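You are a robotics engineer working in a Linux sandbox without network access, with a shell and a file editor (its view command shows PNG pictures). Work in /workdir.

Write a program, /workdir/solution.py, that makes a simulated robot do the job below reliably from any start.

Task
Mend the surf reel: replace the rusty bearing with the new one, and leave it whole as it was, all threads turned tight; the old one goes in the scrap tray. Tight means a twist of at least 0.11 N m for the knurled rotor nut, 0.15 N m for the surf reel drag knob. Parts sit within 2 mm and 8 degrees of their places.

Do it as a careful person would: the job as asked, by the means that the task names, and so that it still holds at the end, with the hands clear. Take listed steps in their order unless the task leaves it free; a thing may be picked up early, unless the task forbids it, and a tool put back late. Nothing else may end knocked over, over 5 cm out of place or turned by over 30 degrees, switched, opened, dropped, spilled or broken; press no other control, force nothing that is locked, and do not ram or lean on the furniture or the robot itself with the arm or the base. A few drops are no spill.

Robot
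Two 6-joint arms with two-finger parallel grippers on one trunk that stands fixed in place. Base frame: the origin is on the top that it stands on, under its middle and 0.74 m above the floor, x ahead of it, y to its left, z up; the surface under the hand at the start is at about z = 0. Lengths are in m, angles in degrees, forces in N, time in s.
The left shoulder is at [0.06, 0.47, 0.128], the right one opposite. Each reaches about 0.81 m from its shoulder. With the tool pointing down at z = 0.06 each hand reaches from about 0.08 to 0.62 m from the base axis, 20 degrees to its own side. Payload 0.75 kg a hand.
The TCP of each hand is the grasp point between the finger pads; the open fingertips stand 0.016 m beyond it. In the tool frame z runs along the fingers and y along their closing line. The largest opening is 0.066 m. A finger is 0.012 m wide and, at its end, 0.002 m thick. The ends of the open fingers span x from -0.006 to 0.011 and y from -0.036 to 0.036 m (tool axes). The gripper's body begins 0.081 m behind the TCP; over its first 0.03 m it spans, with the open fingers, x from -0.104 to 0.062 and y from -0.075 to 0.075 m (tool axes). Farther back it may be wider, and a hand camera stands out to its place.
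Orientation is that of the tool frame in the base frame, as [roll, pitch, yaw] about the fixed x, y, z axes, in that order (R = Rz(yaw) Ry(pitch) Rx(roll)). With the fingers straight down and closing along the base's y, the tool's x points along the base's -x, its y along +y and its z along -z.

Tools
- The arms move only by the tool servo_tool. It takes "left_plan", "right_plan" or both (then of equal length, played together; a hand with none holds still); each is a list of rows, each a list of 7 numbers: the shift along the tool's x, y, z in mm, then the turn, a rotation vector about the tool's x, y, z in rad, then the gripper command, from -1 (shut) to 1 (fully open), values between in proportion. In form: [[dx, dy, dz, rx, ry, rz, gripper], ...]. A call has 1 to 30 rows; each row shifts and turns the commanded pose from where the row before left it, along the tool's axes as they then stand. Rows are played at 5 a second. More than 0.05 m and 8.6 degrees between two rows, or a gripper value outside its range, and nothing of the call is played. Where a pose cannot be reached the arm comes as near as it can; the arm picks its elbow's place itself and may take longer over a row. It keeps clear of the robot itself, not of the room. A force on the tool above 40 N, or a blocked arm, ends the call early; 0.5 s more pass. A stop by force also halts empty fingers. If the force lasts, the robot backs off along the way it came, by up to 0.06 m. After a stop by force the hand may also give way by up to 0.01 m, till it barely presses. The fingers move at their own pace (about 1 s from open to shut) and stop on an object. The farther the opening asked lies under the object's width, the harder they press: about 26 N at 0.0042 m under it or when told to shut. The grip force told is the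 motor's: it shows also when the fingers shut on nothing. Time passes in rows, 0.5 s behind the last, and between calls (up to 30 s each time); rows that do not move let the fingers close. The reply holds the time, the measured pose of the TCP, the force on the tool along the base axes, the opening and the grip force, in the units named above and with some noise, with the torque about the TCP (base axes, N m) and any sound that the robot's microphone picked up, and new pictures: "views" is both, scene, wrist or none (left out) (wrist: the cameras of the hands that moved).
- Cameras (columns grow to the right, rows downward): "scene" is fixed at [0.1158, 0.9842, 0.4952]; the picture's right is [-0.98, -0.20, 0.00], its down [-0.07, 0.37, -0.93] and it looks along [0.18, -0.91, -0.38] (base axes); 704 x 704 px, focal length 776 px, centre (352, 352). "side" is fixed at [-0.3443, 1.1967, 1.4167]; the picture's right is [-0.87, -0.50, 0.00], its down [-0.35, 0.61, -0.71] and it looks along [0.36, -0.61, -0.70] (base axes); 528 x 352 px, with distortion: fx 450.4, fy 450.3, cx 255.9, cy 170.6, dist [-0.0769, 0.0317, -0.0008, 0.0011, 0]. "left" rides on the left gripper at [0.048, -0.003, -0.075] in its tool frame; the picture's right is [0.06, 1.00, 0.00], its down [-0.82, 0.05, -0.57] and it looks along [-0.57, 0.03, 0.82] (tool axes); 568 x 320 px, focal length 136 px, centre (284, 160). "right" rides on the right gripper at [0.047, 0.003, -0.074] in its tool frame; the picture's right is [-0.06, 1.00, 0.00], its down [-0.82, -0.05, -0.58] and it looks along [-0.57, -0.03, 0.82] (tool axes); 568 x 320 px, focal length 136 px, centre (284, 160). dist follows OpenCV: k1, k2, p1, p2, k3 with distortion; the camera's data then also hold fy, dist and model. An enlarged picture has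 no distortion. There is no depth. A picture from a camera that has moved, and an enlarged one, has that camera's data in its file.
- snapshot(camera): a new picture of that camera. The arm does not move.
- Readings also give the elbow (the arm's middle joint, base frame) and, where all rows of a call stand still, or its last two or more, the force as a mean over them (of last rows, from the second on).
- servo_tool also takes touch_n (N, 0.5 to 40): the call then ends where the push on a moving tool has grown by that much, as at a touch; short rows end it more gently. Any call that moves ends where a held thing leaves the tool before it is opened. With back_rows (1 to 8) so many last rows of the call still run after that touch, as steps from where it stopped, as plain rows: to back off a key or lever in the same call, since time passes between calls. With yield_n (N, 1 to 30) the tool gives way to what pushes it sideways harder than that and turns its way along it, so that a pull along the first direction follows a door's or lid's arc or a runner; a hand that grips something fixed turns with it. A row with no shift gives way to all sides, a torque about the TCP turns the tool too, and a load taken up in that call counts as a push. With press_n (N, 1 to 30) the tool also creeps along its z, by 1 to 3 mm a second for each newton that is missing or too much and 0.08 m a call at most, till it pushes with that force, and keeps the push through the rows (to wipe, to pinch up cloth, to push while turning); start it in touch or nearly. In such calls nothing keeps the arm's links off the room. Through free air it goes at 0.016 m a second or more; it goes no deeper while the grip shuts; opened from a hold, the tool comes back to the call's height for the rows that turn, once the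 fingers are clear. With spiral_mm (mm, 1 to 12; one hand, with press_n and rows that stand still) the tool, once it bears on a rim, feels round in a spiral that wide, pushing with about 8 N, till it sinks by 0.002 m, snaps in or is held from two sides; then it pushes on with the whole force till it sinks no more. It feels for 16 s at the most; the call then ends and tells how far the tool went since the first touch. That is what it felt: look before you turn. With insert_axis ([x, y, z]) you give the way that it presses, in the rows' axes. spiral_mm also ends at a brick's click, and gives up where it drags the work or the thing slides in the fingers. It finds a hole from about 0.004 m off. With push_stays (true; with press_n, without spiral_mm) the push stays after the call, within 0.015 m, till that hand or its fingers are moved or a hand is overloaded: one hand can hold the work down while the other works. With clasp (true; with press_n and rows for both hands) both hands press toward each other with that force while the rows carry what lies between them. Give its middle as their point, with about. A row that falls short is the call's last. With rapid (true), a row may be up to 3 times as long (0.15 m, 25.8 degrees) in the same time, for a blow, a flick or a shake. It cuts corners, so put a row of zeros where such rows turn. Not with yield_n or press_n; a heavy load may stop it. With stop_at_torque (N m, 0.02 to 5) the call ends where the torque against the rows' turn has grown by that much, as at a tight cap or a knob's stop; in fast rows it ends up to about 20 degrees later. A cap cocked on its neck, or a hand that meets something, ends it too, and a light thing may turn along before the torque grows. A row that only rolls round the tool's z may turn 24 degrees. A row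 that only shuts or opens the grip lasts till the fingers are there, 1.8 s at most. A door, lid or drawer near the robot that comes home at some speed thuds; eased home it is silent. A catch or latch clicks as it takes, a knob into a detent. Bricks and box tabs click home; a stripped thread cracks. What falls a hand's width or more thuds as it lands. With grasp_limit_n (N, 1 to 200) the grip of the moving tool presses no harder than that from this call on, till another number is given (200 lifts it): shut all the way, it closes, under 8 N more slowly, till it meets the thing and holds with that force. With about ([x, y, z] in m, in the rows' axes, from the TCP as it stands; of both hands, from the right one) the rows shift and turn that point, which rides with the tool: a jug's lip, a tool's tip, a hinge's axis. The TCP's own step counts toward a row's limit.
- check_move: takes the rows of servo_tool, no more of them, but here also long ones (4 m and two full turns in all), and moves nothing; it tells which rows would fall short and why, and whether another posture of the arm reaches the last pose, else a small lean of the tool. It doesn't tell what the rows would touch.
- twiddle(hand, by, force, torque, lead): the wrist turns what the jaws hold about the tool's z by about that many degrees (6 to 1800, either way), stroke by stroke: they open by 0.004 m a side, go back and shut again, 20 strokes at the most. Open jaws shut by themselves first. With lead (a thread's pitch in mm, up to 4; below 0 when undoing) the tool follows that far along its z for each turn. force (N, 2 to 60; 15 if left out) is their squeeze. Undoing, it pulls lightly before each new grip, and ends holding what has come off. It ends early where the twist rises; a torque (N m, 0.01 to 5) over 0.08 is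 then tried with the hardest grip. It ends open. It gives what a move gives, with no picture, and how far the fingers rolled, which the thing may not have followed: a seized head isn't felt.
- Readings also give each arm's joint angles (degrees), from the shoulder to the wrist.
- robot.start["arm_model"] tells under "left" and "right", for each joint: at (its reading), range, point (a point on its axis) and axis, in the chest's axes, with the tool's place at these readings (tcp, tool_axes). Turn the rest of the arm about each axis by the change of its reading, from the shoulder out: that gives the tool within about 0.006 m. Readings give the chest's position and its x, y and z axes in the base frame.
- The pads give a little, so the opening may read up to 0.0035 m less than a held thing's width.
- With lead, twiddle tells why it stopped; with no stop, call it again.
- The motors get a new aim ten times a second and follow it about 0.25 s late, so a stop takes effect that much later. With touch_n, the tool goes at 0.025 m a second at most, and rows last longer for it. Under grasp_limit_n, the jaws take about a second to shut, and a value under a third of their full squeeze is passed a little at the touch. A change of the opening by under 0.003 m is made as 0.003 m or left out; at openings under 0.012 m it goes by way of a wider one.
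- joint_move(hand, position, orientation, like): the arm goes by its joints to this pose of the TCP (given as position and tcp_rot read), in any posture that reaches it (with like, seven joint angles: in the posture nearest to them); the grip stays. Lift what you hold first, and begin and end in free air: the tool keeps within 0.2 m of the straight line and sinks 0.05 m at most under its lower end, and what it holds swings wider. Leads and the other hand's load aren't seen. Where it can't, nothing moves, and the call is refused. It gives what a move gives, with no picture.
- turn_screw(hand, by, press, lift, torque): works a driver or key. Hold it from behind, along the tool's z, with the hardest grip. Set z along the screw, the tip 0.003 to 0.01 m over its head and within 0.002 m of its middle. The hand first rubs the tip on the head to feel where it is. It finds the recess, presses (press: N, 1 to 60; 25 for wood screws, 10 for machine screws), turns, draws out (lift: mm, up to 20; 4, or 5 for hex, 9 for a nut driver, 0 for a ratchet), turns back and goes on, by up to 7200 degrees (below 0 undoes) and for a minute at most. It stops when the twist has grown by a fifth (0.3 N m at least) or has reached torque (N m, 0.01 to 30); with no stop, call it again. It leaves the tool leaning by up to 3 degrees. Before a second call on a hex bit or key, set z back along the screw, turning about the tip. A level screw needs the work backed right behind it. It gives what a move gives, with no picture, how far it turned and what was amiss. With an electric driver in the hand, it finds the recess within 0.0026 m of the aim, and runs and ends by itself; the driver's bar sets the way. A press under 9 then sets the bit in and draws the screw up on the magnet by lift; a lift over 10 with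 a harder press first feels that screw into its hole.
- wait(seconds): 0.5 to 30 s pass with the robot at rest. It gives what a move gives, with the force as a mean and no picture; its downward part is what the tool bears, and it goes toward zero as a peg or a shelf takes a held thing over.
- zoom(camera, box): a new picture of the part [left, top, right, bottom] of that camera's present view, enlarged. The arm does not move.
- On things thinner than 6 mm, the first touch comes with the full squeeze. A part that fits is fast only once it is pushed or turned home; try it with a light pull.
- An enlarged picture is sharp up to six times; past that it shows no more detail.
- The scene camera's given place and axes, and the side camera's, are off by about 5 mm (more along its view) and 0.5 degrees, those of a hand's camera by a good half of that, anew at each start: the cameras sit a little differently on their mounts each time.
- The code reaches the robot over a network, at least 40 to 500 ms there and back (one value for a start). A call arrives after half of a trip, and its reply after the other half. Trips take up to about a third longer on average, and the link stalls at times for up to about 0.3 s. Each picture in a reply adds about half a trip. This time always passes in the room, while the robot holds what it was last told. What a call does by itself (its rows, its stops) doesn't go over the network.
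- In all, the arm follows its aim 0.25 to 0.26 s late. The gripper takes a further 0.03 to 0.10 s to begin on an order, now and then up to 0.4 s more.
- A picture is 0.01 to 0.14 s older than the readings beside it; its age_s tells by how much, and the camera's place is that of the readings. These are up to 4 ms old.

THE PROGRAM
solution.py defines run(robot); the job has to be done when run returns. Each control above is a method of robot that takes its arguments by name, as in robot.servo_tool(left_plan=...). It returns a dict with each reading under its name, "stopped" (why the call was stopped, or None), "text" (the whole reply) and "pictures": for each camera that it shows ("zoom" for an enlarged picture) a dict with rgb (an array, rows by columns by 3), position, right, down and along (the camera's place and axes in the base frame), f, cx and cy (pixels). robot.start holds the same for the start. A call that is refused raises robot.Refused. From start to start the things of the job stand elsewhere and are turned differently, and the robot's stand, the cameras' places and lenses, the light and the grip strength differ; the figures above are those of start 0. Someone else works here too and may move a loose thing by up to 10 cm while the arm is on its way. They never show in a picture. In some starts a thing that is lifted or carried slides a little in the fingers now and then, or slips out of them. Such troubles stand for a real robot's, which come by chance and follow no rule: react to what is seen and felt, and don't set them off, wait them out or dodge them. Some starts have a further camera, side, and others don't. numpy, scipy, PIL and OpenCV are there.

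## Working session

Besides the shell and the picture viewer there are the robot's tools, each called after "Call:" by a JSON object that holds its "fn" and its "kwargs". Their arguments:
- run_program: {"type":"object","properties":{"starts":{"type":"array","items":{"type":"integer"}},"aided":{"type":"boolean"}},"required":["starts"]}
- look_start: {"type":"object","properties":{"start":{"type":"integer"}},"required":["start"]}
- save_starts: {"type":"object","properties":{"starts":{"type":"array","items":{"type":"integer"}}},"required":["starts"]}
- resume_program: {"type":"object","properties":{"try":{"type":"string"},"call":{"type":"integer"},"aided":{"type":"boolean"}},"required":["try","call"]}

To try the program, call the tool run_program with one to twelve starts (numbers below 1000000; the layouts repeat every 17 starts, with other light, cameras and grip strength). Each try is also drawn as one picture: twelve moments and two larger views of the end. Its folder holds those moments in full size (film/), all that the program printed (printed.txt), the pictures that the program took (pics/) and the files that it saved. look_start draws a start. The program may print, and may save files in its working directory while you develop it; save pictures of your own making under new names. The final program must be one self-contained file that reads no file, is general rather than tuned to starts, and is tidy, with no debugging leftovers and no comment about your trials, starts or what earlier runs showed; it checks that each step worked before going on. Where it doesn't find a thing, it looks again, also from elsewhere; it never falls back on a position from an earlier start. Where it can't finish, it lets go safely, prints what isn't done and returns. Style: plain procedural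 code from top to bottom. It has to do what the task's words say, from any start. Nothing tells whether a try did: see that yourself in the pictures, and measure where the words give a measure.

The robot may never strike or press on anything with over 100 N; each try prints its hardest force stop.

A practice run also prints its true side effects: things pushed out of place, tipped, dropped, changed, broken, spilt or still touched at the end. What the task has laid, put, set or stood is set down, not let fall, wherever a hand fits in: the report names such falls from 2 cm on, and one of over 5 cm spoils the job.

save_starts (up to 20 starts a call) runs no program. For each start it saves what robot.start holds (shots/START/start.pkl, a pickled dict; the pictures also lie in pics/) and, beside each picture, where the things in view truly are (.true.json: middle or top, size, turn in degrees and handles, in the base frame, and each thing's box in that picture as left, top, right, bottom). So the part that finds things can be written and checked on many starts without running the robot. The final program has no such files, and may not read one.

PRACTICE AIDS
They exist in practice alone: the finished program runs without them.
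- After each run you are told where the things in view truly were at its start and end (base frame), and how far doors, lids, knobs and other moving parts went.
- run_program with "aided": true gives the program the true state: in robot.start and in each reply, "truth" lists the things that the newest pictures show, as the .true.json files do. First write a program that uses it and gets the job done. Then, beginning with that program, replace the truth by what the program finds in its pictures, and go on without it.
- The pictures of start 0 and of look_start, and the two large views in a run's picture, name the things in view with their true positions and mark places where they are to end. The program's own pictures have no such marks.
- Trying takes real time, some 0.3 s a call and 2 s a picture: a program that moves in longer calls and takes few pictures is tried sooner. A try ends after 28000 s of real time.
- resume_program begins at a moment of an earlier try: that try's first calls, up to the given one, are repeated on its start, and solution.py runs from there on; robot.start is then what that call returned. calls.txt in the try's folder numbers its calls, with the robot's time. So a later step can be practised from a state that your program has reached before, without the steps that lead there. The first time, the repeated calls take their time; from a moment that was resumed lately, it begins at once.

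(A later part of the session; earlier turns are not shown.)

```bash
cd /workdir; cat src/g_look.py
```

```text
# ---------------------------------------------------------------- finding things

LOOKOUT = 0.205    # the TCP's height for a look at the shaft


def new_job(robot):
    right, left = new_hand(robot, 'right'), new_hand(robot, 'left')
    job = SimpleNamespace(right=right, left=left, active=left, worker=right, parts=reel_parts(), stand=None, tray=None,
                          axis=None, axis_marks=[], bail=None, handover=None,
                          bare=np.zeros(MAP.shape[:2], bool), to_tall=np.zeros(MAP.shape[:2]), to_clutter=None, search_turn=0)
    job.parts.new.state = 'lost'
    return job


def park(job, hand):
    travel(job, hand, frame([0.3, hand.pivots[1, 1], HIGH], downward(0)))


def viewpoint(hand, middle, height):
    """The place nearest to above the middle where the hand is at ease."""
    shoulder, side = hand.pivots[1] * [1, 1, 0], np.sign(hand.pivots[1, 1])
    out = np.array([max(middle[0], 0.16), side * np.clip(side * middle[1], -0.15, 0.7), 0]) - shoulder
    return shoulder + out * np.clip(np.linalg.norm(out), 0.22, 0.49) / np.linalg.norm(out) + height * UP


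def search(job, hand, near, sight, name):
    """Look for something from above, first where it is expected and then farther round."""
    for middle in near * [1, 1, 0] + np.r_[np.zeros((1, 3)), 0.17 * circle(6), 0.32 * circle(10)]:
        eye = viewpoint(hand, middle, TRAVEL)
        if middle[0] < 0 or np.linalg.norm((eye - middle)[:2]) > 0.3:
            continue
        eye[2] = HIGH if on_map(job.to_tall, eye) < 0.13 else TRAVEL
        for turn in (0, 120, -120):
            try:
                travel(job, hand, frame(eye, downward(heading(eye - hand.pivots[1]) + turn + job.search_turn)))
            except Setback:
                if hand.load and not holding(hand):
                    raise
                continue
            found = sight(look(hand, middle + 0.14 * circle(8) if job.stand is not None else None), middle)
            if found is not None:
                return found
    raise GiveUp('the %s is not to be found' % name)


def prepare(job, hand):
    """Open the hand and find how its camera sits."""
    set_width(hand, FULL_WIDTH)
    fits = []
    for across in (0.37, 0.3, 0.44):
        travel(job, hand, frame([0.3, np.sign(hand.pivots[1, 1]) * across, HIGH], downward(0)))
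        fits.append(fit_mount(hand))
        share, hand.mount = max(fits, key=lambda fit: fit[0])
        if share > 0.93:
            break
    if share < 0.7:
        raise GiveUp('the %s camera does not show the fingers' % hand.name)


def sight_stand(job, hand, rough, yaws):
    """A view of the stand from above, and the camera's pose in the stand's frame."""
    tops = [reel_top_outline()] if job.parts.knob.state == 'reel' else []
    for turn in (180, 90, -90, 0):
        goal = frame(viewpoint(hand, carry(rough, [0.05, 0, 0]), 0.26), downward(heading(rough[:3, 0]) + turn))
        travel(job, hand, goal)
        settle(hand, goal, 4 * MM, 6 * MM, 2)
        view, camera = first_sight(hand, rough, yaws, tops)
        if camera is not None:
            return view, camera
    raise Setback('the %s hand cannot make out the stand' % hand.name)


def employ(job, hand):
    """Make this the hand that moves, with the other one out of the way."""
    if job.active is not hand:
        park(job, job.active)
        job.active = hand
        set_width(hand, FULL_WIDTH)
    if job.stand is not None and not hand.located:
        prepare(job, hand)
        view, camera = sight_stand(job, hand, job.stand, [heading(job.stand[:3, 0])])
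        if not adopt(hand, view, job.stand @ camera):
            raise Setback('the %s hand does not know where it is' % hand.name)
        log('offsets', hand.name, np.degrees(hand.offsets).round(2))  # DEV


def to_lookout(job, turn=0):
    hand = job.worker
    employ(job, hand)
    goal = frame(job.axis + LOOKOUT * UP, downward(working_yaw(job, hand) + turn))
    travel(job, hand, goal)
    settle(hand, goal, 1.2 * MM, 2 * MM, 1)


def find_reel(job):
    """Find the stand, choose the hand that works at it and correct that hand's pose there."""
    job.stand, job.left.located = None, False
    employ(job, job.right)
    prepare(job, job.right)
    rough = frame(search(job, job.right, np.array([0.26, -0.08, 0]), reel_in, 'reel'))
    seen = [(job.right, *sight_stand(job, job.right, rough, range(0, 360, 4)))]
    stand = place_stand(*seen[0])
    if stretch(job.right, frame(stand[:3, 3] + 0.225 * UP, downward(0))) > REACH:
        employ(job, job.left)
        prepare(job, job.left)
        seen.append((job.left, *sight_stand(job, job.left, stand, [heading(stand[:3, 0])])))
        stand = place_stand(*seen[1])
    for hand, view, camera in seen:
        adopt(hand, view, stand @ camera)
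        log('offsets', hand.name, np.degrees(hand.offsets).round(2))  # DEV
    job.stand, job.axis, job.worker = stand, stand[:3, 3], seen[-1][0]
    for part in vars(job.parts).values():
        part.place = job.axis + part.seat * UP
    for _ in range(2):
        to_lookout(job)
        if not locate(job.worker, stand):
            raise Setback('the stand is not where it seemed to be')
    log('stand', stand[:3, 3], heading(stand[:3, 0]), job.worker.name, np.degrees(job.worker.offsets).round(2))  # DEV


def without_known(job, view, part):
    """The view with plate and tray in the table's colour, and NaN on the fingers and anything known but the part."""
    known, plate, tray = np.zeros((3, *view.rgb.shape[:2]), np.uint8)
    for obstacle in obstacles(job, part)[1:]:
        paint(known, view, corners_of(obstacle, 2 * MM), 1)
    for finger in np.split(finger_points(job.active.width), 2):
        paint(known, view, carry(view.tool, finger[:, None] + 1.5 * MM * circle(4)).reshape(-1, 3), 1)
    paint(plate, view, corners_of(plate_block(job), 5 * MM), 1)
    if job.tray is not None:
        paint(tray, view, corners_of(block(job.tray, TRAY_HALF, 0, TRAY_FLOOR), 0), 1)
    for screw in carry(job.stand, SCREWS):
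        paint(known, view, screw + 7 * MM * circle(8), 1)
    rgb, wood = view.rgb.copy(), tinted(view.rgb, 'wood')
    if wood.any():
        table = np.median(rgb[wood], 0)
        shade = rgb[..., 1] / table[1]
        rgb[wood & ((shade > 1.5) | (shade < 0.53) & (part is job.parts.old))] = 128    # rust and glints have the table's hue
        rgb[(plate > 0) & tinted(view.rgb, 'grey') & (shade > 0.53) & (shade < 0.95)] = table
        rgb[(tray > 0) & tinted(view.rgb, 'red') & (part.tint != 'red')] = table
    rgb[known > 0] = np.nan
    return SimpleNamespace(**{**vars(view), 'rgb': rgb})


def floor_at(job, places):
    return np.where(distance_to(plate_block(job), places) <= 0, PLATE_TOP, TRAY_FLOOR * in_tray(job, places))


def loose_part_in(job, part, view, middle, radius):
    """Where on the table, the plate or the tray the picture shows the part, and how it lies if toppled; or None."""
    places = grid_round(middle * [1, 1, 0], radius, 2 * MM)
    places[:, 2] = floor_at(job, places)
    free = np.linalg.norm((places - job.axis)[:, :2], axis=1) > 0.025
    for other in part_blocks(job, part):
        free &= (distance_to(other, places) > -0.5 * other.radius) | (other.top > 0.08)
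    seen = measure(view, part, places[free], depth=2 * MM, least=0.6)
    if seen:
        return seen.place, None
    for speck in specks(without_known(job, view, part), part, places[free]):
        close = look(job.active, around(part, speck, 25 * MM))
        seen = measure(close, part, grid_round(speck, 14 * MM, 1.5 * MM), depth=2 * MM, least=0.6)
        if seen:
            return seen.place, None
        found = part.handled and fit_toppled(without_known(job, close, part), part, speck)
        if found:
            return found
    return None


def survey(job):
    """Look all round from above the reel, for bare table, the tray and the new bearing."""
    hand, new = job.worker, job.parts.new
    ahead = heading(job.axis - hand.pivots[1])
    for turn in range(150, -151, -50):
        move(hand, frame(job.axis + TRAVEL * UP, downward(ahead + turn)))
        view = look(hand)
        job.bare |= bare_cells(view)
        if job.tray is None:
            job.tray = tray_in(view, job.axis)
        if new.state == 'lost':
            found = loose_part_in(job, new, view, job.axis, 0.3)
            if found:
                new.state, (new.place, new.lie) = 'table', found
    draw_map(job)
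    if job.tray is None:
        job.tray = search(job, hand, job.axis, tray_in, 'scrap tray')
    if new.state == 'lost':
        find_on_table(job, new)
    draw_map(job)
    job.handover = handover_spot(job)
    log('handover', job.handover)  # DEV


def find_on_table(job, part):
    if job.active.load is None and job.active.located:
        employ(job, min((job.active, job.right, job.left), key=lambda hand: max(
            np.linalg.norm((part.place - hand.pivots[1])[:2]), 0.62)))
    set_width(job.active, FULL_WIDTH)
    part.place, part.lie = search(job, job.active, part.place,
                                  lambda view, middle: loose_part_in(job, part, view, middle, 0.15), part.name)
    part.state, part.wound, part.stray, part.yaw = 'table', 0, True, None
    job.search_turn = wrapped(job.search_turn + 30, 90)
    if on_map(job.to_tall, part.place) < 0.15:
        for turn in (-120, 0, 120):
            move(job.active, frame(tool_pose(job.active)[:3, 3], downward(heading(part.place - job.active.pivots[1]) + turn)))
            job.bare |= bare_cells(look(job.active))
        draw_map(job)
    log('FOUND', part.name, part.place, part.lie)  # DEV


def inspect(job, hand, part, places):
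    """Measure the part among the places, and which way it faces where that matters; False if it isn't there."""
    if part.lie and part.lie.tilt:
        view = without_known(job, look(hand, around(part, part.place, 35 * MM)), part)
        found = fit_toppled(view, part, part.place, part.lie)
        part.place, part.lie = found or (part.place, part.lie)
        return bool(found)
    view = look(hand, np.vstack([around(part, corner, 4 * MM) for corner in (places.min(0), places.max(0))]))
    seen = measure(view, part, places)
    if seen is None:
        return False
    part.place = seen.place
    if part is job.parts.knob:
        part.yaw = wing_heading(view, part.place)
    if part is job.parts.rotor:
        bail = bail_heading(look(hand, part.place + BAIL_HEIGHT * UP + 0.06 * circle(8)), part.place)
        part.yaw = part.yaw if bail is None else bail - 90
        return part.yaw is not None
    return True


def look_at_shaft(job, part):
    """Whether the part is on the shaft, at whatever height."""
    places = grid_round(job.axis, 2 * MM, 1 * MM, np.arange(part.seat - 3 * MM, part.gate + 3 * MM, 2 * MM))
    for turn in (0, 30):
        to_lookout(job, turn)
        if inspect(job, job.worker, part, places):
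            return True
    return False


def whereabouts(job, part):
    """Find a part again that is not where it was."""
    near = part.place
    if near[2] > 0.05 and np.linalg.norm((near - job.axis)[:2]) < 0.03:
        employ(job, job.worker)
        set_width(job.worker, part.opening)
        if look_at_shaft(job, part):
            part.state = 'reel'
            return
    find_on_table(job, part)
```

```bash
cd /workdir; cat src/h_work.py
```

```text
# ---------------------------------------------------------------- handling

WRIST_END = 165    # degrees
FLAT = 12 * MM     # parts lower than this are taken with the fingertips on the table


def shut(hand, part, place):
    """Grip the part that stands at the place."""
    set_width(hand, 0)
    show('shut on ' + part.name, hand)  # DEV
    if abs(hand.width - (part.girth if part.lie else part.width)) > (3 if part.lie else 2) * MM:
        set_width(hand, part.opening)
        raise Setback('the fingers did not close on the ' + part.name)
    hand.load, hand.span, part.handled = part, hand.width, True
    hand.hold = inverse(tool_pose(hand)) @ frame(place, downward(tool_yaw(hand)))


def let_go(hand):
    part, hand.load = hand.load, None
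    set_width(hand, part.opening)


def rise(hand, height, stride=8 * MM):
    pose = tool_pose(hand)
    if height > pose[2, 3]:
        move(hand, shifted(pose, (height - pose[2, 3]) * UP), stride)


def foot_of(hand):
    return carry(tool_pose(hand), hand.hold[:3, 3])


def plan_pick(job, part, taker, least=6 * MM):
    """The most useful way in which one of the hands can take the part from the table, or None."""
    hands = (taker, job.left if taker is job.right else job.right)
    if part.lie:
        plans = (plan_righting(job, hand, part, least, enough) for enough in (60, 0) for hand in hands)
    else:
        plans = (plan_grip(job, hand, part, part.place, leans, least) for leans in ((0,), LEANS) for hand in hands)
    return next(filter(None, plans), None)


def make_room(job, part, place):
    """Move the nearest other part away from a place where the hands need room for this one; False if there is none."""
    for other in sorted(vars(job.parts).values(), key=lambda other: np.linalg.norm(other.place - place)):
        if (other is not part and other.state == 'table' and not in_tray(job, other.place)
                and np.linalg.norm(other.place - place) < 0.12 + other.radius and plan_pick(job, other, job.worker)):
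            persist(job, shift_aside, other)
            return True
    return False


def shift_aside(job, part):
    pick_up(job, part, job.worker)
    put_aside(job, part, job.worker)


def way_to_pick(job, part, taker):
    """A plan for taking the part: failing the usual grip, the knob by its rim, with neighbours moved away, or with little room."""
    for least in (6 * MM,) * 4 + (3 * MM, 0):
        plan = plan_pick(job, part, taker, least)
        if not plan and part is job.parts.knob and not part.lie:
            part.lie = SimpleNamespace(tilt=0, way=0)
            plan = plan_pick(job, part, taker, least)
            part.lie = plan and part.lie
        if plan:
            return plan
        part.stray = True
        if least > 3 * MM:
            make_room(job, part, part.place)
    part.state = 'lost'
    raise Setback('the hands have no room for the ' + part.name)


def hover_over(job, part, taker):
    """Bring a hand over the part, see it from there and give the plan for taking it."""
    for _ in range(4):
        plan = way_to_pick(job, part, taker)
        hand, pose = plan.hand, plan.pose()
        least = min(room_for(job, hand, part, pose), 6 * MM) - 3 * MM
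        log('PICK', part.name, hand.name, part.place, round(heading(pose[:3, 1]) - 90), np.degrees(pose[:2, 2]).round(), room_for(job, hand, part, pose), part.lie)  # DEV
        employ(job, hand)
        set_width(hand, part.opening)
        travel(job, hand, hover(part, pose))
        settle(hand, hover(part, pose), 2 * MM, 3 * MM, 1.2)
        if not any(inspect(job, hand, part, grid_round(part.place, radius * MM, 1.5 * MM, np.array([-4, 0, 4]) * MM)) for radius in (15, 30)):
            part.state = 'lost'
            raise Setback('the %s is not where it was' % part.name)
        change, pose = gap(pose, plan.pose()), plan.pose()
        if np.linalg.norm(change[3:]) < np.radians(20) and room_for(job, hand, part, pose) >= least:
            settle(hand, hover(part, pose), 1.2 * MM, 4 * MM, 1.2)
            return plan
    raise Setback('no grip on the %s is found' % part.name)


def pick_up(job, part, taker):
    """Take a part from the table; a toppled one so that it is more upright when it is put down."""
    plan = hover_over(job, part, taker)
    hand, pose = plan.hand, plan.pose()
    flat = part.height < FLAT and not part.lie
    near = shifted(pose, (4.5 if flat else 5 if part.lie else 0) * MM * UP)
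    move(hand, near, 6 * MM)
    settle(hand, near, 0.6 * MM, 1.2 * MM, 1)
    if flat or part.lie:
        slide(hand, shifted(pose, -(9 if flat else 1) * MM * UP))
        relax(hand)
    if flat:
        part.place = np.r_[part.place[:2], carry(tool_pose(hand), [[-1.5 * MM, 0, TOUCH], [8.3 * MM, 0, TOUCH]])[:, 2].min()]
    shut(hand, part, part.place)
    if part.lie:
        hand.hold, part.yaw = inverse(plan.release) @ frame(np.zeros(3), downward(0)), None
    part.state, part.leaning = 'held', plan.leaning
    part.facing = None if part.yaw is None else part.yaw - tool_yaw(hand)
    rise(hand, tool_pose(hand)[2, 3] + 10 * MM, 5 * MM)


def set_down(job, part, spot, pose):
    """Lower the held part till it stands, let go and see that it stays."""
    hand, above = job.active, shifted(pose, 22 * MM * UP)
    log('SET DOWN', part.name, hand.name, spot)  # DEV
    travel(job, hand, above)
    settle(hand, above, 2 * MM, 3 * MM, 1)
    landed = not slide(hand, shifted(pose, -14 * MM * UP), 2 * MM)
    relax(hand)
    if not landed or foot_of(hand)[2] > spot[2] + 13 * MM:
        job.bare &= np.linalg.norm(MAP - spot, axis=-1) > part.radius
        job.to_clutter = distances(~job.bare)
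        raise Setback('the %s did not come to stand on the table' % part.name)
    toppled = bool(part.lie)
    part.state, part.place, part.stray, part.lie = 'table', np.r_[foot_of(hand)[:2], spot[2]], False, None
    part.yaw = None if part.yaw is None else tool_yaw(hand) + part.facing
    let_go(hand)
    move(hand, tool_pose(hand) @ frame([0, 0, -0.075]) if toppled else hover(part, tool_pose(hand)), 7 * MM)
    if toppled or not inspect(job, hand, part, grid_round(part.place, 12 * MM, 1.5 * MM, np.array([-4, 0, 4]) * MM)):
        part.state = 'lost'
        find_on_table(job, part)


def put_aside(job, part, taker):
    """Set the held part down where the taker can get it; failing that, anywhere, and clear a place between the hands."""
    hand = job.active
    taker = hand if part.lie else taker
    found = free_spot(job, hand, part, taker)
    if found:
        set_down(job, part, *found)
    elif hand is taker:
        raise GiveUp('there is no room on the table for the ' + part.name)
    else:
        put_aside(job, part, hand)
        if not make_room(job, part, job.axis if job.handover is None else job.handover):
            raise GiveUp('the hands have no place to hand over the ' + part.name)


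def take_upright(job, part, taker):
    """Get the part into the taker's hand, handing it over by way of the table if need be."""
    for _ in range(6):
        if part.state == 'table':
            pick_up(job, part, taker)
        if job.active is taker and not part.leaning:
            return
        put_aside(job, part, taker)
    raise Setback('the %s cannot be taken upright' % part.name)


# ---------------------------------------------------------------- work at the shaft

def thread_foot(part):
    return part.seat + np.clip(part.thread - part.wound, 0, part.thread) / 360 * part.pitch


def grip_on_shaft(job, part):
    """Look at the part on the shaft and take hold of it."""
    hand = job.worker
    employ(job, hand)
    set_width(hand, part.opening)
    if not look_at_shaft(job, part):
        part.state = 'lost'
        raise Setback('the %s is not on the shaft' % part.name)
    if part.first_height is None:
        part.first_height = part.place[2]
        if part not in (job.parts.washer, job.parts.spool):
            job.axis_marks.append(part.place * [1, 1, 0])
            job.axis = np.mean(job.axis_marks, 0)
        if part is job.parts.old:
            job.parts.new.first_height = part.first_height
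    height = part.place[2] - part.first_height + part.seat
    part.place = job.axis + (thread_foot(part) if abs(height - thread_foot(part)) < 3 * MM else height) * UP
    pose = grip_pose(part, part.place, fitting_yaw(part, working_yaw(job, hand)))
    move(hand, shifted(pose, (min(LOOKOUT, pose[2, 3] + part.height + 4 * MM - part.hold) - pose[2, 3]) * UP), 10 * MM)
    settle(hand, shifted(pose, (tool_pose(hand)[2, 3] - pose[2, 3]) * UP), 1 * MM, 3 * MM, 1)
    move(hand, shifted(pose, 1 * MM * UP), 5 * MM)
    settle(hand, pose, 0.6 * MM, 0.8 * MM, tries=6)
    shut(hand, part, part.place)
    part.facing = None if part.yaw is None else part.yaw - tool_yaw(hand)


def turn_part(hand, part, degrees, **options):
    """Turn the held part along its thread; False if the twist ended it early."""
    before, start = thread_foot(part), wrist_angle(hand)
    part.wound += degrees
    sink, part.wound = before - thread_foot(part), part.wound - degrees
    whole = roll(hand, degrees, sink, **options)
    part.wound += wrist_angle(hand) - start
    return whole


def grip_anew(job, part, sense):
    """Open, wind the wrist back against the sense of the turning, and shut again."""
    hand, period = job.worker, 10 if part.yaw is None else 180
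    let_go(hand)
    back = (WRIST_END + 2 + sense * wrist_angle(hand)) // period * period
    if back > 0:
        roll(hand, -sense * back)
    part.place = job.axis + thread_foot(part) * UP
    settle(hand, grip_pose(part, part.place, tool_yaw(hand)), 1.2 * MM, 1.5 * MM, 1.2, 10)
    shut(hand, part, part.place)


def comes_free(hand):
    """A light pull tells whether the part is off its thread."""
    before, sent, way = tool_pose(hand), hand.sent, hand.way
    slide(hand, shifted(before, 12 * MM * UP), 2 * MM, 7, 7 * MM)
    show('tug %.1f' % ((tool_pose(hand)[2, 3] - before[2, 3]) / MM), hand)  # DEV
    if tool_pose(hand)[2, 3] - before[2, 3] > 3.5 * MM:
        return True
    hand.way = way
    command(hand, [sent])
    return False


def unscrew(job, part):
    hand = job.worker
    while not (part.wound < 0 and comes_free(hand)):
        if part.wound < -1100:
            part.wound = 0
            raise Setback('the %s does not come off its thread' % part.name)
        if wrist_angle(hand) < 60 - WRIST_END:
            grip_anew(job, part, -1)
        turn_part(hand, part, -WRIST_END - wrist_angle(hand))
        show('unscrew %.0f' % part.wound, hand)  # DEV
    part.wound = 0


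def lift_off(job, part):
    """Take the part off the shaft."""
    hand = job.worker
    grip_on_shaft(job, part)
    if part.thread:
        unscrew(job, part)
    if part in (job.parts.old, job.parts.new):
        clear = shifted(tool_pose(hand), max(part.gate + 5 * MM - foot_of(hand)[2], 4 * MM) * UP)
        if not slide(hand, clear, 2.5 * MM, 15, 15 * MM, wiggle=23):
            raise Setback('the %s is stuck' % part.name)
    for _ in range(3):
        rise(hand, tool_pose(hand)[2, 3] + SHAFT_TOP + 12 * MM - foot_of(hand)[2], 5 * MM)
        if foot_of(hand)[2] > SHAFT_TOP + 5 * MM:
            part.state, part.leaning, part.misfit = 'held', False, False
            return
    raise Setback('the %s does not come off the shaft' % part.name)


def measure_hold(hand, part):
    """See how the part sits in the fingers."""
    view = look(hand, around(part, foot_of(hand), 8 * MM) if part.radius < 0.04 else foot_of(hand) + part.face[1] * UP + 0.032 * circle(8))
    if part.width < part.radius:    # the fingers hide all but the near rim, which tells little of its height
        seen = measure(view, part, foot_of(hand) + np.outer(np.arange(-8, 8, 0.5) * MM, view.tool[:3, 0]), 1 * MM, None, 0.14)
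    else:
        places = grid_round(foot_of(hand), 6 * MM, 1 * MM, np.arange(-6, 5, 2) * MM)
        seen = measure(view, part, places, 2 * MM, view.tool[:3, 1], 0.3)
    if seen is None or abs(seen.tilt) > 4.5:
        raise Setback('the %s sits askew in the fingers' % part.name)
    foot = carry(inverse(view.tool), seen.place)
    log('hold', part.name, (foot / MM).round(1), 'expected', (hand.hold[:3, 3] / MM).round(1), 'tilt', round(seen.tilt, 1))  # DEV
    if abs(foot[0] - part.ahead) > 4 * MM:
        raise Setback('the %s has slid in the fingers' % part.name)
    hand.hold = frame(foot)


def goes_on(job, part):
    """Whether the part that has been lowered on what it fits on has gone over it; a thread is started."""
    hand = job.worker
    depth = part.gate - foot_of(hand)[2]
    log('gate', part.name, (foot_of(hand) - job.axis) / MM)  # DEV
    if part.thread and depth > (-1.5 if part is job.parts.knob else 2) * MM:
        relax(hand)
        part.state, part.wound = 'reel', 0
        turn_part(hand, part, min(120, WRIST_END - wrist_angle(hand)), stop_at_torque=0.2)
        if depth < 2 * MM and comes_free(hand):
            part.state = 'held'
        return part.state == 'reel'
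    if part is job.parts.new and -1 * MM < depth < 2 * MM:
        slide(hand, shifted(tool_pose(hand), -7 * MM * UP), 1.5 * MM, 8, wiggle=23)
    return foot_of(hand)[2] < part.gate - 2 * MM


def thread_on(job, part):
    """Put the held part over the shaft and lower it as far as it goes without screwing."""
    hand = job.worker
    yaw = job.bail - part.facing if part is job.parts.rotor else working_yaw(job, hand)

    def over_axis(height, offset=0.0):
        return frame(job.axis + offset + height * UP, downward(yaw)) @ frame(-hand.hold[:3, 3])

    travel(job, hand, over_axis(SHAFT_TOP + 15 * MM))
    measure_hold(hand, part)
    settle(hand, over_axis(SHAFT_TOP + 7 * MM), 0.8 * MM)
    if part.gate < SHAFT_TOP and not slide(hand, over_axis(part.gate + 5 * MM), 4 * MM, 7, 6 * MM):
        raise Setback('the %s does not go over the shaft' % part.name)
    for offset in np.r_[np.zeros((2, 3)), 1 * MM * circle(4), 1.8 * MM * circle(6)]:
        above = over_axis(part.gate + 3.5 * MM, offset)
        if settle(hand, above, 0.35 * MM, 2 * MM, tries=10) or settle(hand, above, 0.7 * MM, 2 * MM, 1.2):
            log('above', part.name, offset / MM, (foot_of(hand) - job.axis) / MM)  # DEV
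            dip(hand, foot_of(hand)[2] - part.gate + 6 * MM)
            if goes_on(job, part):
                break
            relax(hand)
        rise(hand, over_axis(part.gate + 6 * MM)[2, 3], 3 * MM)
        move(hand, over_axis(part.gate + 6 * MM, offset), 3 * MM)
        measure_hold(hand, part)
    else:
        raise Setback('the %s does not go on' % part.name)
    part.state = 'reel'
    if not part.thread:
        down = shifted(tool_pose(hand), (part.seat - 6 * MM - foot_of(hand)[2]) * UP)
        if part is job.parts.new:
            slide(hand, down, 2.5 * MM, 8, 6 * MM, wiggle=23)
        else:
            slide(hand, down, 2.5 * MM, 6)
        part.place = foot_of(hand)
        relax(hand)
        let_go(hand)
    log('down', part.name, (foot_of(hand) - job.axis) / MM)  # DEV


def press_home(job, part):
    """Press the bearing down on its seat with both fingertips."""
    hand = job.worker
    rise(hand, part.place[2] + part.height + TIP + 10 * MM)
    set_width(hand, 17 * MM)

    def tips_at(height):
        return frame(job.axis + height * UP, downward(working_yaw(job, hand))) @ frame([-PAD_MIDDLE, 0, -TIP])

    travel(job, hand, tips_at(part.place[2] + part.height + 6 * MM))
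    settle(hand, tips_at(part.place[2] + part.height + 5 * MM), 0.6 * MM)
    slide(hand, tips_at(part.seat + part.height - 12 * MM), 2 * MM, 14, 9 * MM)
    part.place = job.axis + (tool_pose(hand)[2, 3] - TOUCH - part.height) * UP
    log('pressed', part.place / MM)  # DEV
    relax(hand)
    rise(hand, LOOKOUT)
    set_width(hand, part.opening)


def twist_felt(hand, rests):
    """The twist about the shaft: just after a turn, or the mean of what stays over some rests."""
    twists = [] if rests else [hand.reply[hand.name + '_ft_torque'][2]]
    for _ in range(rests):
        play(hand, still(hand))
        twists.append(hand.reply[hand.name + '_ft_torque'][2])
    log('      twists', twists)  # DEV
    return np.mean(twists)


def screw_on(job, part):
    """Run the part down its thread, then tighten it step by step, feeling the twist beyond the wrist's own drag."""
    hand, drags, strained, wary = job.worker, [0.04], 0, 0
    if hand.load is None:
        grip_on_shaft(job, part)
    else:
        grip_anew(job, part, 1)
    while part.wound < part.thread + 720:
        if wrist_angle(hand) > WRIST_END - 15:
            grip_anew(job, part, 1)
        free_run = min(WRIST_END - wrist_angle(hand), part.thread - 150 - part.wound)
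        if wary <= 0 and free_run > 15:
            if turn_part(hand, part, free_run, stop_at_torque=0.16):
                drags.append(twist_felt(hand, 2))
                show('screw %.0f' % part.wound, hand)  # DEV
                continue
            wary = 20
        step = 3.5 if wary > 0 else 12
        turn_part(hand, part, step)
        twist, wary = twist_felt(hand, 0) - np.median(drags), wary - step
        if twist > 0.06:
            twist = twist_felt(hand, 3) - np.median(drags)
        log('   tighten %.0f: %.3f' % (part.wound, twist), 'drag %.3f' % np.median(drags), 'z %.1f' % (tool_pose(hand)[2, 3] / MM))  # DEV
        if twist > 0.05:
            strained, wary = strained + step, 16
        if twist > part.tight * (1.4 if strained < 100 else 1.15):
            let_go(hand)
            return
    part.misfit = True
    raise Setback('the %s does not get tight' % part.name)


def check_seated(job, part):
    if not look_at_shaft(job, part):
        part.state = 'lost'
        raise Setback('the %s is not on the shaft' % part.name)
    part.misfit = abs(part.place[2] - part.first_height) > (3 if part.radius < 25 * MM else 2) * MM
    log('SEATED', part.name, (part.place - job.axis) / MM, part.first_height / MM, part.yaw, part.wound)  # DEV
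    if part.misfit:
        raise Setback('the %s does not sit as it did' % part.name)


# ---------------------------------------------------------------- the job

def take_off(job, part):
    if part.state == 'reel':
        lift_off(job, part)
    if part.state == 'held':
        put_aside(job, part, job.worker)


def scrap(job, part):
    """Take the part off the reel and lay it in the scrap tray."""
    if part.state == 'reel':
        lift_off(job, part)
    for _ in range(3):
        if part.state == 'table' and in_tray(job, part.place):
            return
        nearer = min((job.right, job.left), key=lambda hand: np.linalg.norm(job.tray[:3, 3] - hand.pivots[1]))
        if part.state == 'table':
            pick_up(job, part, nearer)
        hand = job.active
        plan = plan_release(job, hand, part, job.tray[:3, 3] + TRAY_FLOOR * UP, (0, -15, 15), 6 * MM)
        if plan:
            job.tray = search(job, hand, job.tray[:3, 3], tray_in, 'scrap tray')
            plan = plan_release(job, hand, part, job.tray[:3, 3] + TRAY_FLOOR * UP, (0, -15, 15), 6 * MM)
        if plan:
            set_down(job, part, job.tray[:3, 3] + TRAY_FLOOR * UP, plan[0])
            job.tray = search(job, hand, job.tray[:3, 3], tray_in, 'scrap tray')
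        else:
            put_aside(job, part, nearer)
    raise Setback('the %s is not in the tray' % part.name)


def put_on(job, part):
    if part.state == 'reel' and part.misfit:
        take_off(job, part)
    if part.state != 'reel':
        take_upright(job, part, job.worker)
        thread_on(job, part)
    if part.thread:
        screw_on(job, part)
    if part is job.parts.new:
        press_home(job, part)
    rise(job.worker, LOOKOUT)
    check_seated(job, part)


def note_bail(job, part):
    """See how the rotor stands before the nut can take it round."""
    if not look_at_shaft(job, part):
        raise Setback('the bail is not to be seen')
    job.bail = part.yaw


def square_up(job, part):
    """Turn the rotor so that its bail stands as it did."""
    for _ in range(4):
        check_seated(job, part)
        if abs(wrapped(part.yaw - job.bail)) < 3.5:
            return
        grip_on_shaft(job, part)
        roll(job.worker, wrapped(part.yaw - job.bail))
        relax(job.worker)
        let_go(job.worker)
        rise(job.worker, LOOKOUT)
    raise Setback('the bail does not stand as it did')


def clear_hand(job):
    """After a setback: leave on the reel what is on the reel, set down what is held, and lift the hand."""
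    hand, part = job.active, job.active.load
    if part and not holding(hand):
        part.state, part.place = 'lost', foot_of(hand)
    if part and part.state != 'held':
        hand.load = None
        relax(hand)
        set_width(hand, part.opening)
    withdraw(hand, TRAVEL)
    if hand.load:
        put_aside(job, part, job.worker)


def persist(job, step, *part):
    for attempt in range(8):
        try:
            if attempt:
                clear_hand(job)
            if part and part[0].state == 'lost':
                whereabouts(job, *part)
            return step(job, *part)
        except Setback as setback:
            print('Trying again:', setback)
    raise GiveUp('it went wrong too often')


def run(robot):
    dev_start(robot)  # DEV
    job = new_job(robot)
    parts = job.parts
    steps = ([('find the reel', find_reel), ('look round', survey)]
             + [('take off the ' + part.name, take_off, part) for part in (parts.knob, parts.spool, parts.washer)]
             + [('look at the bail', note_bail, parts.rotor)]
             + [('take off the ' + part.name, take_off, part) for part in (parts.nut, parts.rotor)]
             + [('scrap the rusty bearing', scrap, parts.old)]
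             + [('put on the ' + part.name, put_on, part) for part in (parts.new, parts.rotor, parts.nut)]
             + [('square up the rotor', square_up, parts.rotor)]
             + [('put on the ' + part.name, put_on, part) for part in (parts.washer, parts.spool, parts.knob)])
    try:
        while steps:
            dev_step(job, steps[0][0])  # DEV
            persist(job, *steps[0][1:])
            steps.pop(0)
        print('The reel is mended.')
    except GiveUp as reason:
        print('Giving up: %s. Not done: %s.' % (reason, ', '.join(step[0] for step in steps)))
    dev_step(job, 'end')  # DEV
    for _ in range(3):
        try:
            clear_hand(job)
            park(job, job.active)
            return
        except (Setback, GiveUp) as reason:
            print('While clearing the hand:', reason)
```

```bash
cd /workdir; cat ed.py y2.py fake.py t5.py lg.sh sl.sh; cat y.py | head -60
```

```text
def sub(path,old,new):
    path='/workdir/src/'+path if '/' not in path else path
    s=open(path).read(); assert s.count(old)==1,(path,old,s.count(old)); open(path,'w').write(s.replace(old,new))
def between(path,a,b,new):
    path='/workdir/src/'+path
    s=open(path).read(); i=s.index(a); j=s.index(b,i+1) if b else len(s); open(path,'w').write(s[:i]+new+s[j:])
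_command = command
DEV.slips, DEV.rng = 0, None
NAMES = {'drag knob': 'surf reel drag knob', 'spool': 'surf reel spool', 'shim washer': 'red shim washer', 'rotor nut': 'knurled rotor nut', 'rotor': 'reel rotor'}
def command(hand, aims, rest=1, wiggle=0):
    if DEV.rng is None:
        DEV.rng = np.random.default_rng(int(abs(hand.robot.start['pictures']['scene']['position'][0]) * 1e6))
    part = hand.load
    if part and part.state == 'held' and len(aims) >= 4 and not wiggle and DEV.slips < 4 and tool_pose(hand)[2, 3] > .06 and DEV.rng.random() < 0.09:
        DEV.slips += 1
        k = DEV.rng.integers(1, len(aims) - 1)
        rows = []
        for i, aim in enumerate(aims[:k + 3]):
            step = inverse(forward(hand, hand.sent)[0]) @ forward(hand, aim)[0]
            rows.append([*step[:3, 3] / MM, *turn_of(step[:3, :3]), hand.grip if i < k else min(1, 2 * (hand.span + .007) / FULL_WIDTH - 1)])
            hand.sent = aim
        hand.load = None
        try:
            play(hand, rows + [[0] * 6 + [rows[-1][6]]] * 4)
            play(hand, still(hand, 6))
        finally:
            hand.load = part
        name = NAMES.get(part.name, part.name)
        t = truth(hand.robot.snapshot(camera=hand.name), name) or truth(hand.robot.snapshot(camera='scene'), name)
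        log('DROP', part.name, (tool_pose(hand)[:3, 3] / MM).round(), t and (t['centre'], t['tilt']))
        return play(hand, still(hand))
    _command(hand, aims, rest, wiggle)
exec(open('/workdir/lib.py').read())
import json
class R: pass
def fake(k):
    r=R(); r.start=pickle.load(open('/workdir/shots/%d/start.pkl'%k,'rb'))
    job=new_job(r); T={}
    for f in glob.glob('/workdir/shots/%d/pics/*.true.json'%k):
        d=json.load(open(f)); d=d['things'] if isinstance(d,dict) else d
        for t in d: T[t['name']]=t
    L=[(.24,.02,.229,-.115),(.29,-.18,.482,-.169),(.24,.02,.253,-.124),(.29,-.08,.354,-.172),(.29,-.08,.34,.004),(.24,.02,.367,-.12),(.29,-.08,.116,-.021),(.29,.02,.425,-.065),(.19,-.08,.172,-.167),(.29,.02,.3,-.123),(.19,-.08,.177,-.246),(.29,-.03,.225,-.113),(.24,-.08,.192,-.004),(.24,-.08,.235,.001),(.19,.02,.11,-.193),(.19,.02,.196,-.172),(.19,-.03,.122,-.27)][k]
    job.stand=frame([L[0],L[1],0]); job.axis=job.stand[:3,3]; job.worker=job.left if L[1]>0 else job.right; job.active=job.worker
    job.tray=frame([L[0],L[1]+.19,0],yawed(90))
    for p in vars(job.parts).values(): p.place=job.axis+p.seat*UP
    job.parts.new.state='table'; job.parts.new.place=np.array([L[2],L[3],0])
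    lf=T.get('leaflet') or dict(centre=[.53,L[1]+.29,.13],yaw=-90); c=lf['centre']
    tall=distance_to(block(frame([c[0],c[1],0],yawed(lf['yaw'])),(.21,.096)),MAP)<=0
    tall|=(MAP[...,1]<-.6)|(MAP[...,0]>.68)
    job.to_tall=distances(tall)
    known=np.min([distance_to(o,MAP) for o in obstacles(job)],0)<.01
    job.to_clutter=distances(tall|known|in_tray(job,MAP)); job.leaf=c
    return job
exec(open('fake.py').read())
import time
for k in (3,0):
  job=fake(k)
  for name,tilt,way in (('spool',180,0),('spool',92,40),('spool',92,200),('knob',147,100),('knob',0,0),('knob',109,10),('nut',90,30),('washer',90,120),('rotor',93,30),('rotor',93,250)):
    p=getattr(job.parts,name); p.state='table'; p.place=job.axis+[.05,-.11,0]; p.lie=SimpleNamespace(tilt=tilt,way=way); t0=time.time()
    plan=plan_pick(job,p,job.worker)
    if plan:
        hand=plan.hand; hand.hold=inverse(plan.release)@frame(np.zeros(3),downward(0)); pose=plan.pose(); p.state='held'; p.leaning=True
        f=free_spot(job,hand,p,hand)
        P=toppled_pose(p,p.place+waist_height(p,tilt)*UP,tilt,way); Q=f[1]@inverse(pose)@P
        print(k,name,tilt,way,hand.name,pose[:3,2].round(2),'-> tilt %.0f'%np.degrees(np.arccos(Q[2,2])),'low %.1f'%(min(carry(Q,pts)[:,2].min() for pts,_ in p.shape)/MM),f and f[0],'%.1f'%(time.time()-t0))
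    else: print(k,name,tilt,way,None)
    p.state='gone'; p.lie=None
#!/bin/bash
# short log of a run
grep -v "slide z\|^settled\|twists\|^     T\|^shut on\|^unscrew\|^screw\|tighten\|^bail\|^tray\|^tug\|^     step\|stand fit\|plate match" runs/$1/log.txt | cut -c1-${2:-150}
#!/bin/bash
# events only
grep "^DROP\|^FOUND\|^PICK\|^SET DOWN\|^Trying\|^Giving\|^STOPPED\|^===\|^SEATED\|^SWEEP" runs/$1/log.txt | sed 's/namespace//; s/np.float64//; s/\([0-9]\.[0-9]\{4\}\)[0-9]*/\1/g; s/  */ /g; s/ real=[0-9]*//' | cut -c1-${2:-125}
_put_aside = put_aside
DEV.dropped = set()
NAMES = {'drag knob': 'surf reel drag knob', 'spool': 'surf reel spool', 'shim washer': 'red shim washer', 'rotor nut': 'knurled rotor nut', 'rotor': 'reel rotor'}
def put_aside(job, part, taker):
    h = job.active
    if part.name in DEV.dropped or part.name not in NAMES:
        return _put_aside(job, part, taker)
    DEV.dropped.add(part.name)
    rng = np.random.default_rng(int(abs(h.robot.start['pictures']['scene']['position'][0]) * 1e6) + len(DEV.dropped))
    sg = 1 if h.name == 'left' else -1
    spot = job.axis + [rng.uniform(-.03, .12), rng.uniform(.1, .2) * -1 if sg < 0 else rng.choice([-.09, .1]), 0]
    spot = viewpoint(h, spot, 0) if sg < 0 else spot
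    yaw, a, tilt, z = rng.uniform(0, 180), rng.uniform(0, 2 * np.pi), rng.uniform(35, 60), rng.uniform(.2, .23)
    for k in (1, .6, .3, 0):
        try:
            travel(job, h, frame(spot + TRAVEL * UP, downward(yaw)))
            move(h, frame(spot + (z if sg < 0 else TRAVEL) * UP, turned(k * np.radians(tilt) * np.array([np.cos(a), np.sin(a), 0])) @ downward(yaw))); break
        except Setback as e:
            log('lean', e)
            if not holding(h): raise
    part.state, part.place, h.load = 'lost', foot_of(h), None
    set_width(h, FULL_WIDTH); play(h, still(h, 8))
    t = truth(h.robot.snapshot(camera=h.name), NAMES[part.name]) or truth(h.robot.snapshot(camera='scene'), NAMES[part.name])
    print('DROP', part.name, t and (t['centre'], t['tilt']))
    try:
        whereabouts(job, part)
    except GiveUp as e:
        print('NOT FOUND', part.name); part.state = 'gone'; return
    if part.lie:
        try:
            persist(job, lambda j, p: (take_upright(j, p, j.worker), _put_aside(j, p, j.worker)), part)
            t = truth(job.active.robot.snapshot(camera=job.active.name), NAMES[part.name])
            print('RIGHTED', part.name, t and (t['centre'], t['tilt']))
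        except GiveUp as e:
            print('NOT RIGHTED', part.name, e); part.state = 'gone'
_put_on = put_on
def put_on(job, part):
    if part.state == 'gone':
        raise GiveUp('gone')
    _put_on(job, part)
```

```bash
cd /workdir; cat t4.py; cat lib.py; for r in runs/043_*; do echo $r; grep "^Giving\|^The reel" $r/log.txt | cut -c1-150; done
```

```text
exec(open('fake.py').read())
import time, sys
from multiprocessing import Pool
def case(a):
    name,tilt,stage,seed=a; rng=np.random.default_rng(seed); job=fake(int(rng.integers(17))); job.parts.new.state='gone'
    order=['knob','spool','washer','nut','rotor']
    for n in order[:order.index(name)+1] if stage=='on' else order: getattr(job.parts,n).state='gone'
    p=getattr(job.parts,name)
    while True:
        q=job.axis+np.r_[rng.normal(0,.09,2),0]; r=min(p.radius,.035)
        if min(distance_to(o,q) for o in obstacles(job,p) if o.underside<.03 and o.top>.012)>r and q[0]>.05 and not in_tray(job,q) and on_map(job.to_tall,q)>r and (abs(distance_to(plate_block(job),q+0)-r/2)>r/2-1e-9 or r>.025): break
    q[2]=floor_at(job,q[None])[0]; p.state='table'; p.place=q; p.lie=SimpleNamespace(tilt=tilt,way=rng.uniform(0,360)) if tilt else None
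    if not tilt and name in('knob','rotor'): p.yaw=rng.uniform(0,360)
    for least in (6,3,0):
        for hand in (job.right,job.left):
            if p.lie: plan=plan_righting(job,hand,p,least*MM,0)
            else:
                plan=plan_grip(job,hand,p,q,(0,)+LEANS,least*MM)
                if not plan and name=='knob':
                    p.lie=SimpleNamespace(tilt=0,way=0); plan=plan_righting(job,hand,p,least*MM,0); p.lie=None
            if plan: return least,q-job.axis
    return -1,q-job.axis
if __name__=='__main__':
  with Pool(os.cpu_count()) as pool:
    for name,tilt in (('spool',0),('spool',180),('spool',92),('knob',0),('knob',147),('knob',109),('nut',0),('nut',90),('washer',0),('rotor',0),('rotor',93)):
      for stage in ('on','stripped'):
        R=pool.map(case,[(name,tilt,stage,s) for s in range(60)]); L=np.array([r[0] for r in R])
        print(name,tilt,stage,[int((L==k).sum()) for k in (6,3,0,-1)], [tuple((r[1][:2]*100).round().astype(int).tolist()) for r in R if r[0]<0][:9])
# offline access to the library
import glob
for f in ['src/a_base.py','src/dev.py']+sorted(glob.glob('/workdir/src/[b-y]_*.py')):
    exec(compile(open('/workdir/'+f if not f.startswith('/') else f).read(),f,'exec'))
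def loadview(p):
    d=pickle.load(open(p,'rb')); d['rgb']=d['rgb'].astype(np.float32); return SimpleNamespace(**d)
def picview(p):
    return SimpleNamespace(rgb=np.asarray(p['rgb'],np.float32),pose=camera_pose(p),f=p['f'],centre=np.array([p['cx'],p['cy']])-.5)
def bgr(v,s=1):
    return cv2.resize(np.ascontiguousarray(np.clip(np.nan_to_num(v[:,:,::-1]),0,255).astype(np.uint8)),None,fx=s,fy=s,interpolation=cv2.INTER_CUBIC)
def V(run,n): return loadview('/workdir/runs/%s/views/%03d.pkl'%(run,n))
def log(*a): builtins.print(*a)
print=builtins.print
runs/043_start17
Giving up: the shim washer is not to be found. Not done: put on the shim washer, put on the spool, put on the drag knob.
runs/043_start18
Giving up: the shim washer is not to be found. Not done: take off the shim washer, look at the bail, take off the rotor nut, take off the rotor, scrap
runs/043_start20
Giving up: it went wrong too often. Not done: put on the new bearing, put on the rotor, put on the rotor nut, square up the rotor, put on the shim was
runs/043_start21
The reel is mended.
runs/043_start22
runs/043_start23
The reel is mended.
runs/043_start24
Giving up: it went wrong too often. Not done: scrap the rusty bearing, put on the new bearing, put on the rotor, put on the rotor nut, square up the r
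runs/043_start25
The reel is mended.
runs/043_start27
Giving up: the rotor nut is not to be found. Not done: take off the rotor nut, take off the rotor, scrap the rusty bearing, put on the new bearing, pu
runs/043_start29
The reel is mended.
runs/043_start31
Giving up: it went wrong too often. Not done: put on the rotor, put on the rotor nut, square up the rotor, put on the shim washer, put on the spool, p
runs/043_start33
Giving up: it went wrong too often. Not done: put on the rotor, put on the rotor nut, square up the rotor, put on the shim washer, put on the spool, p
```

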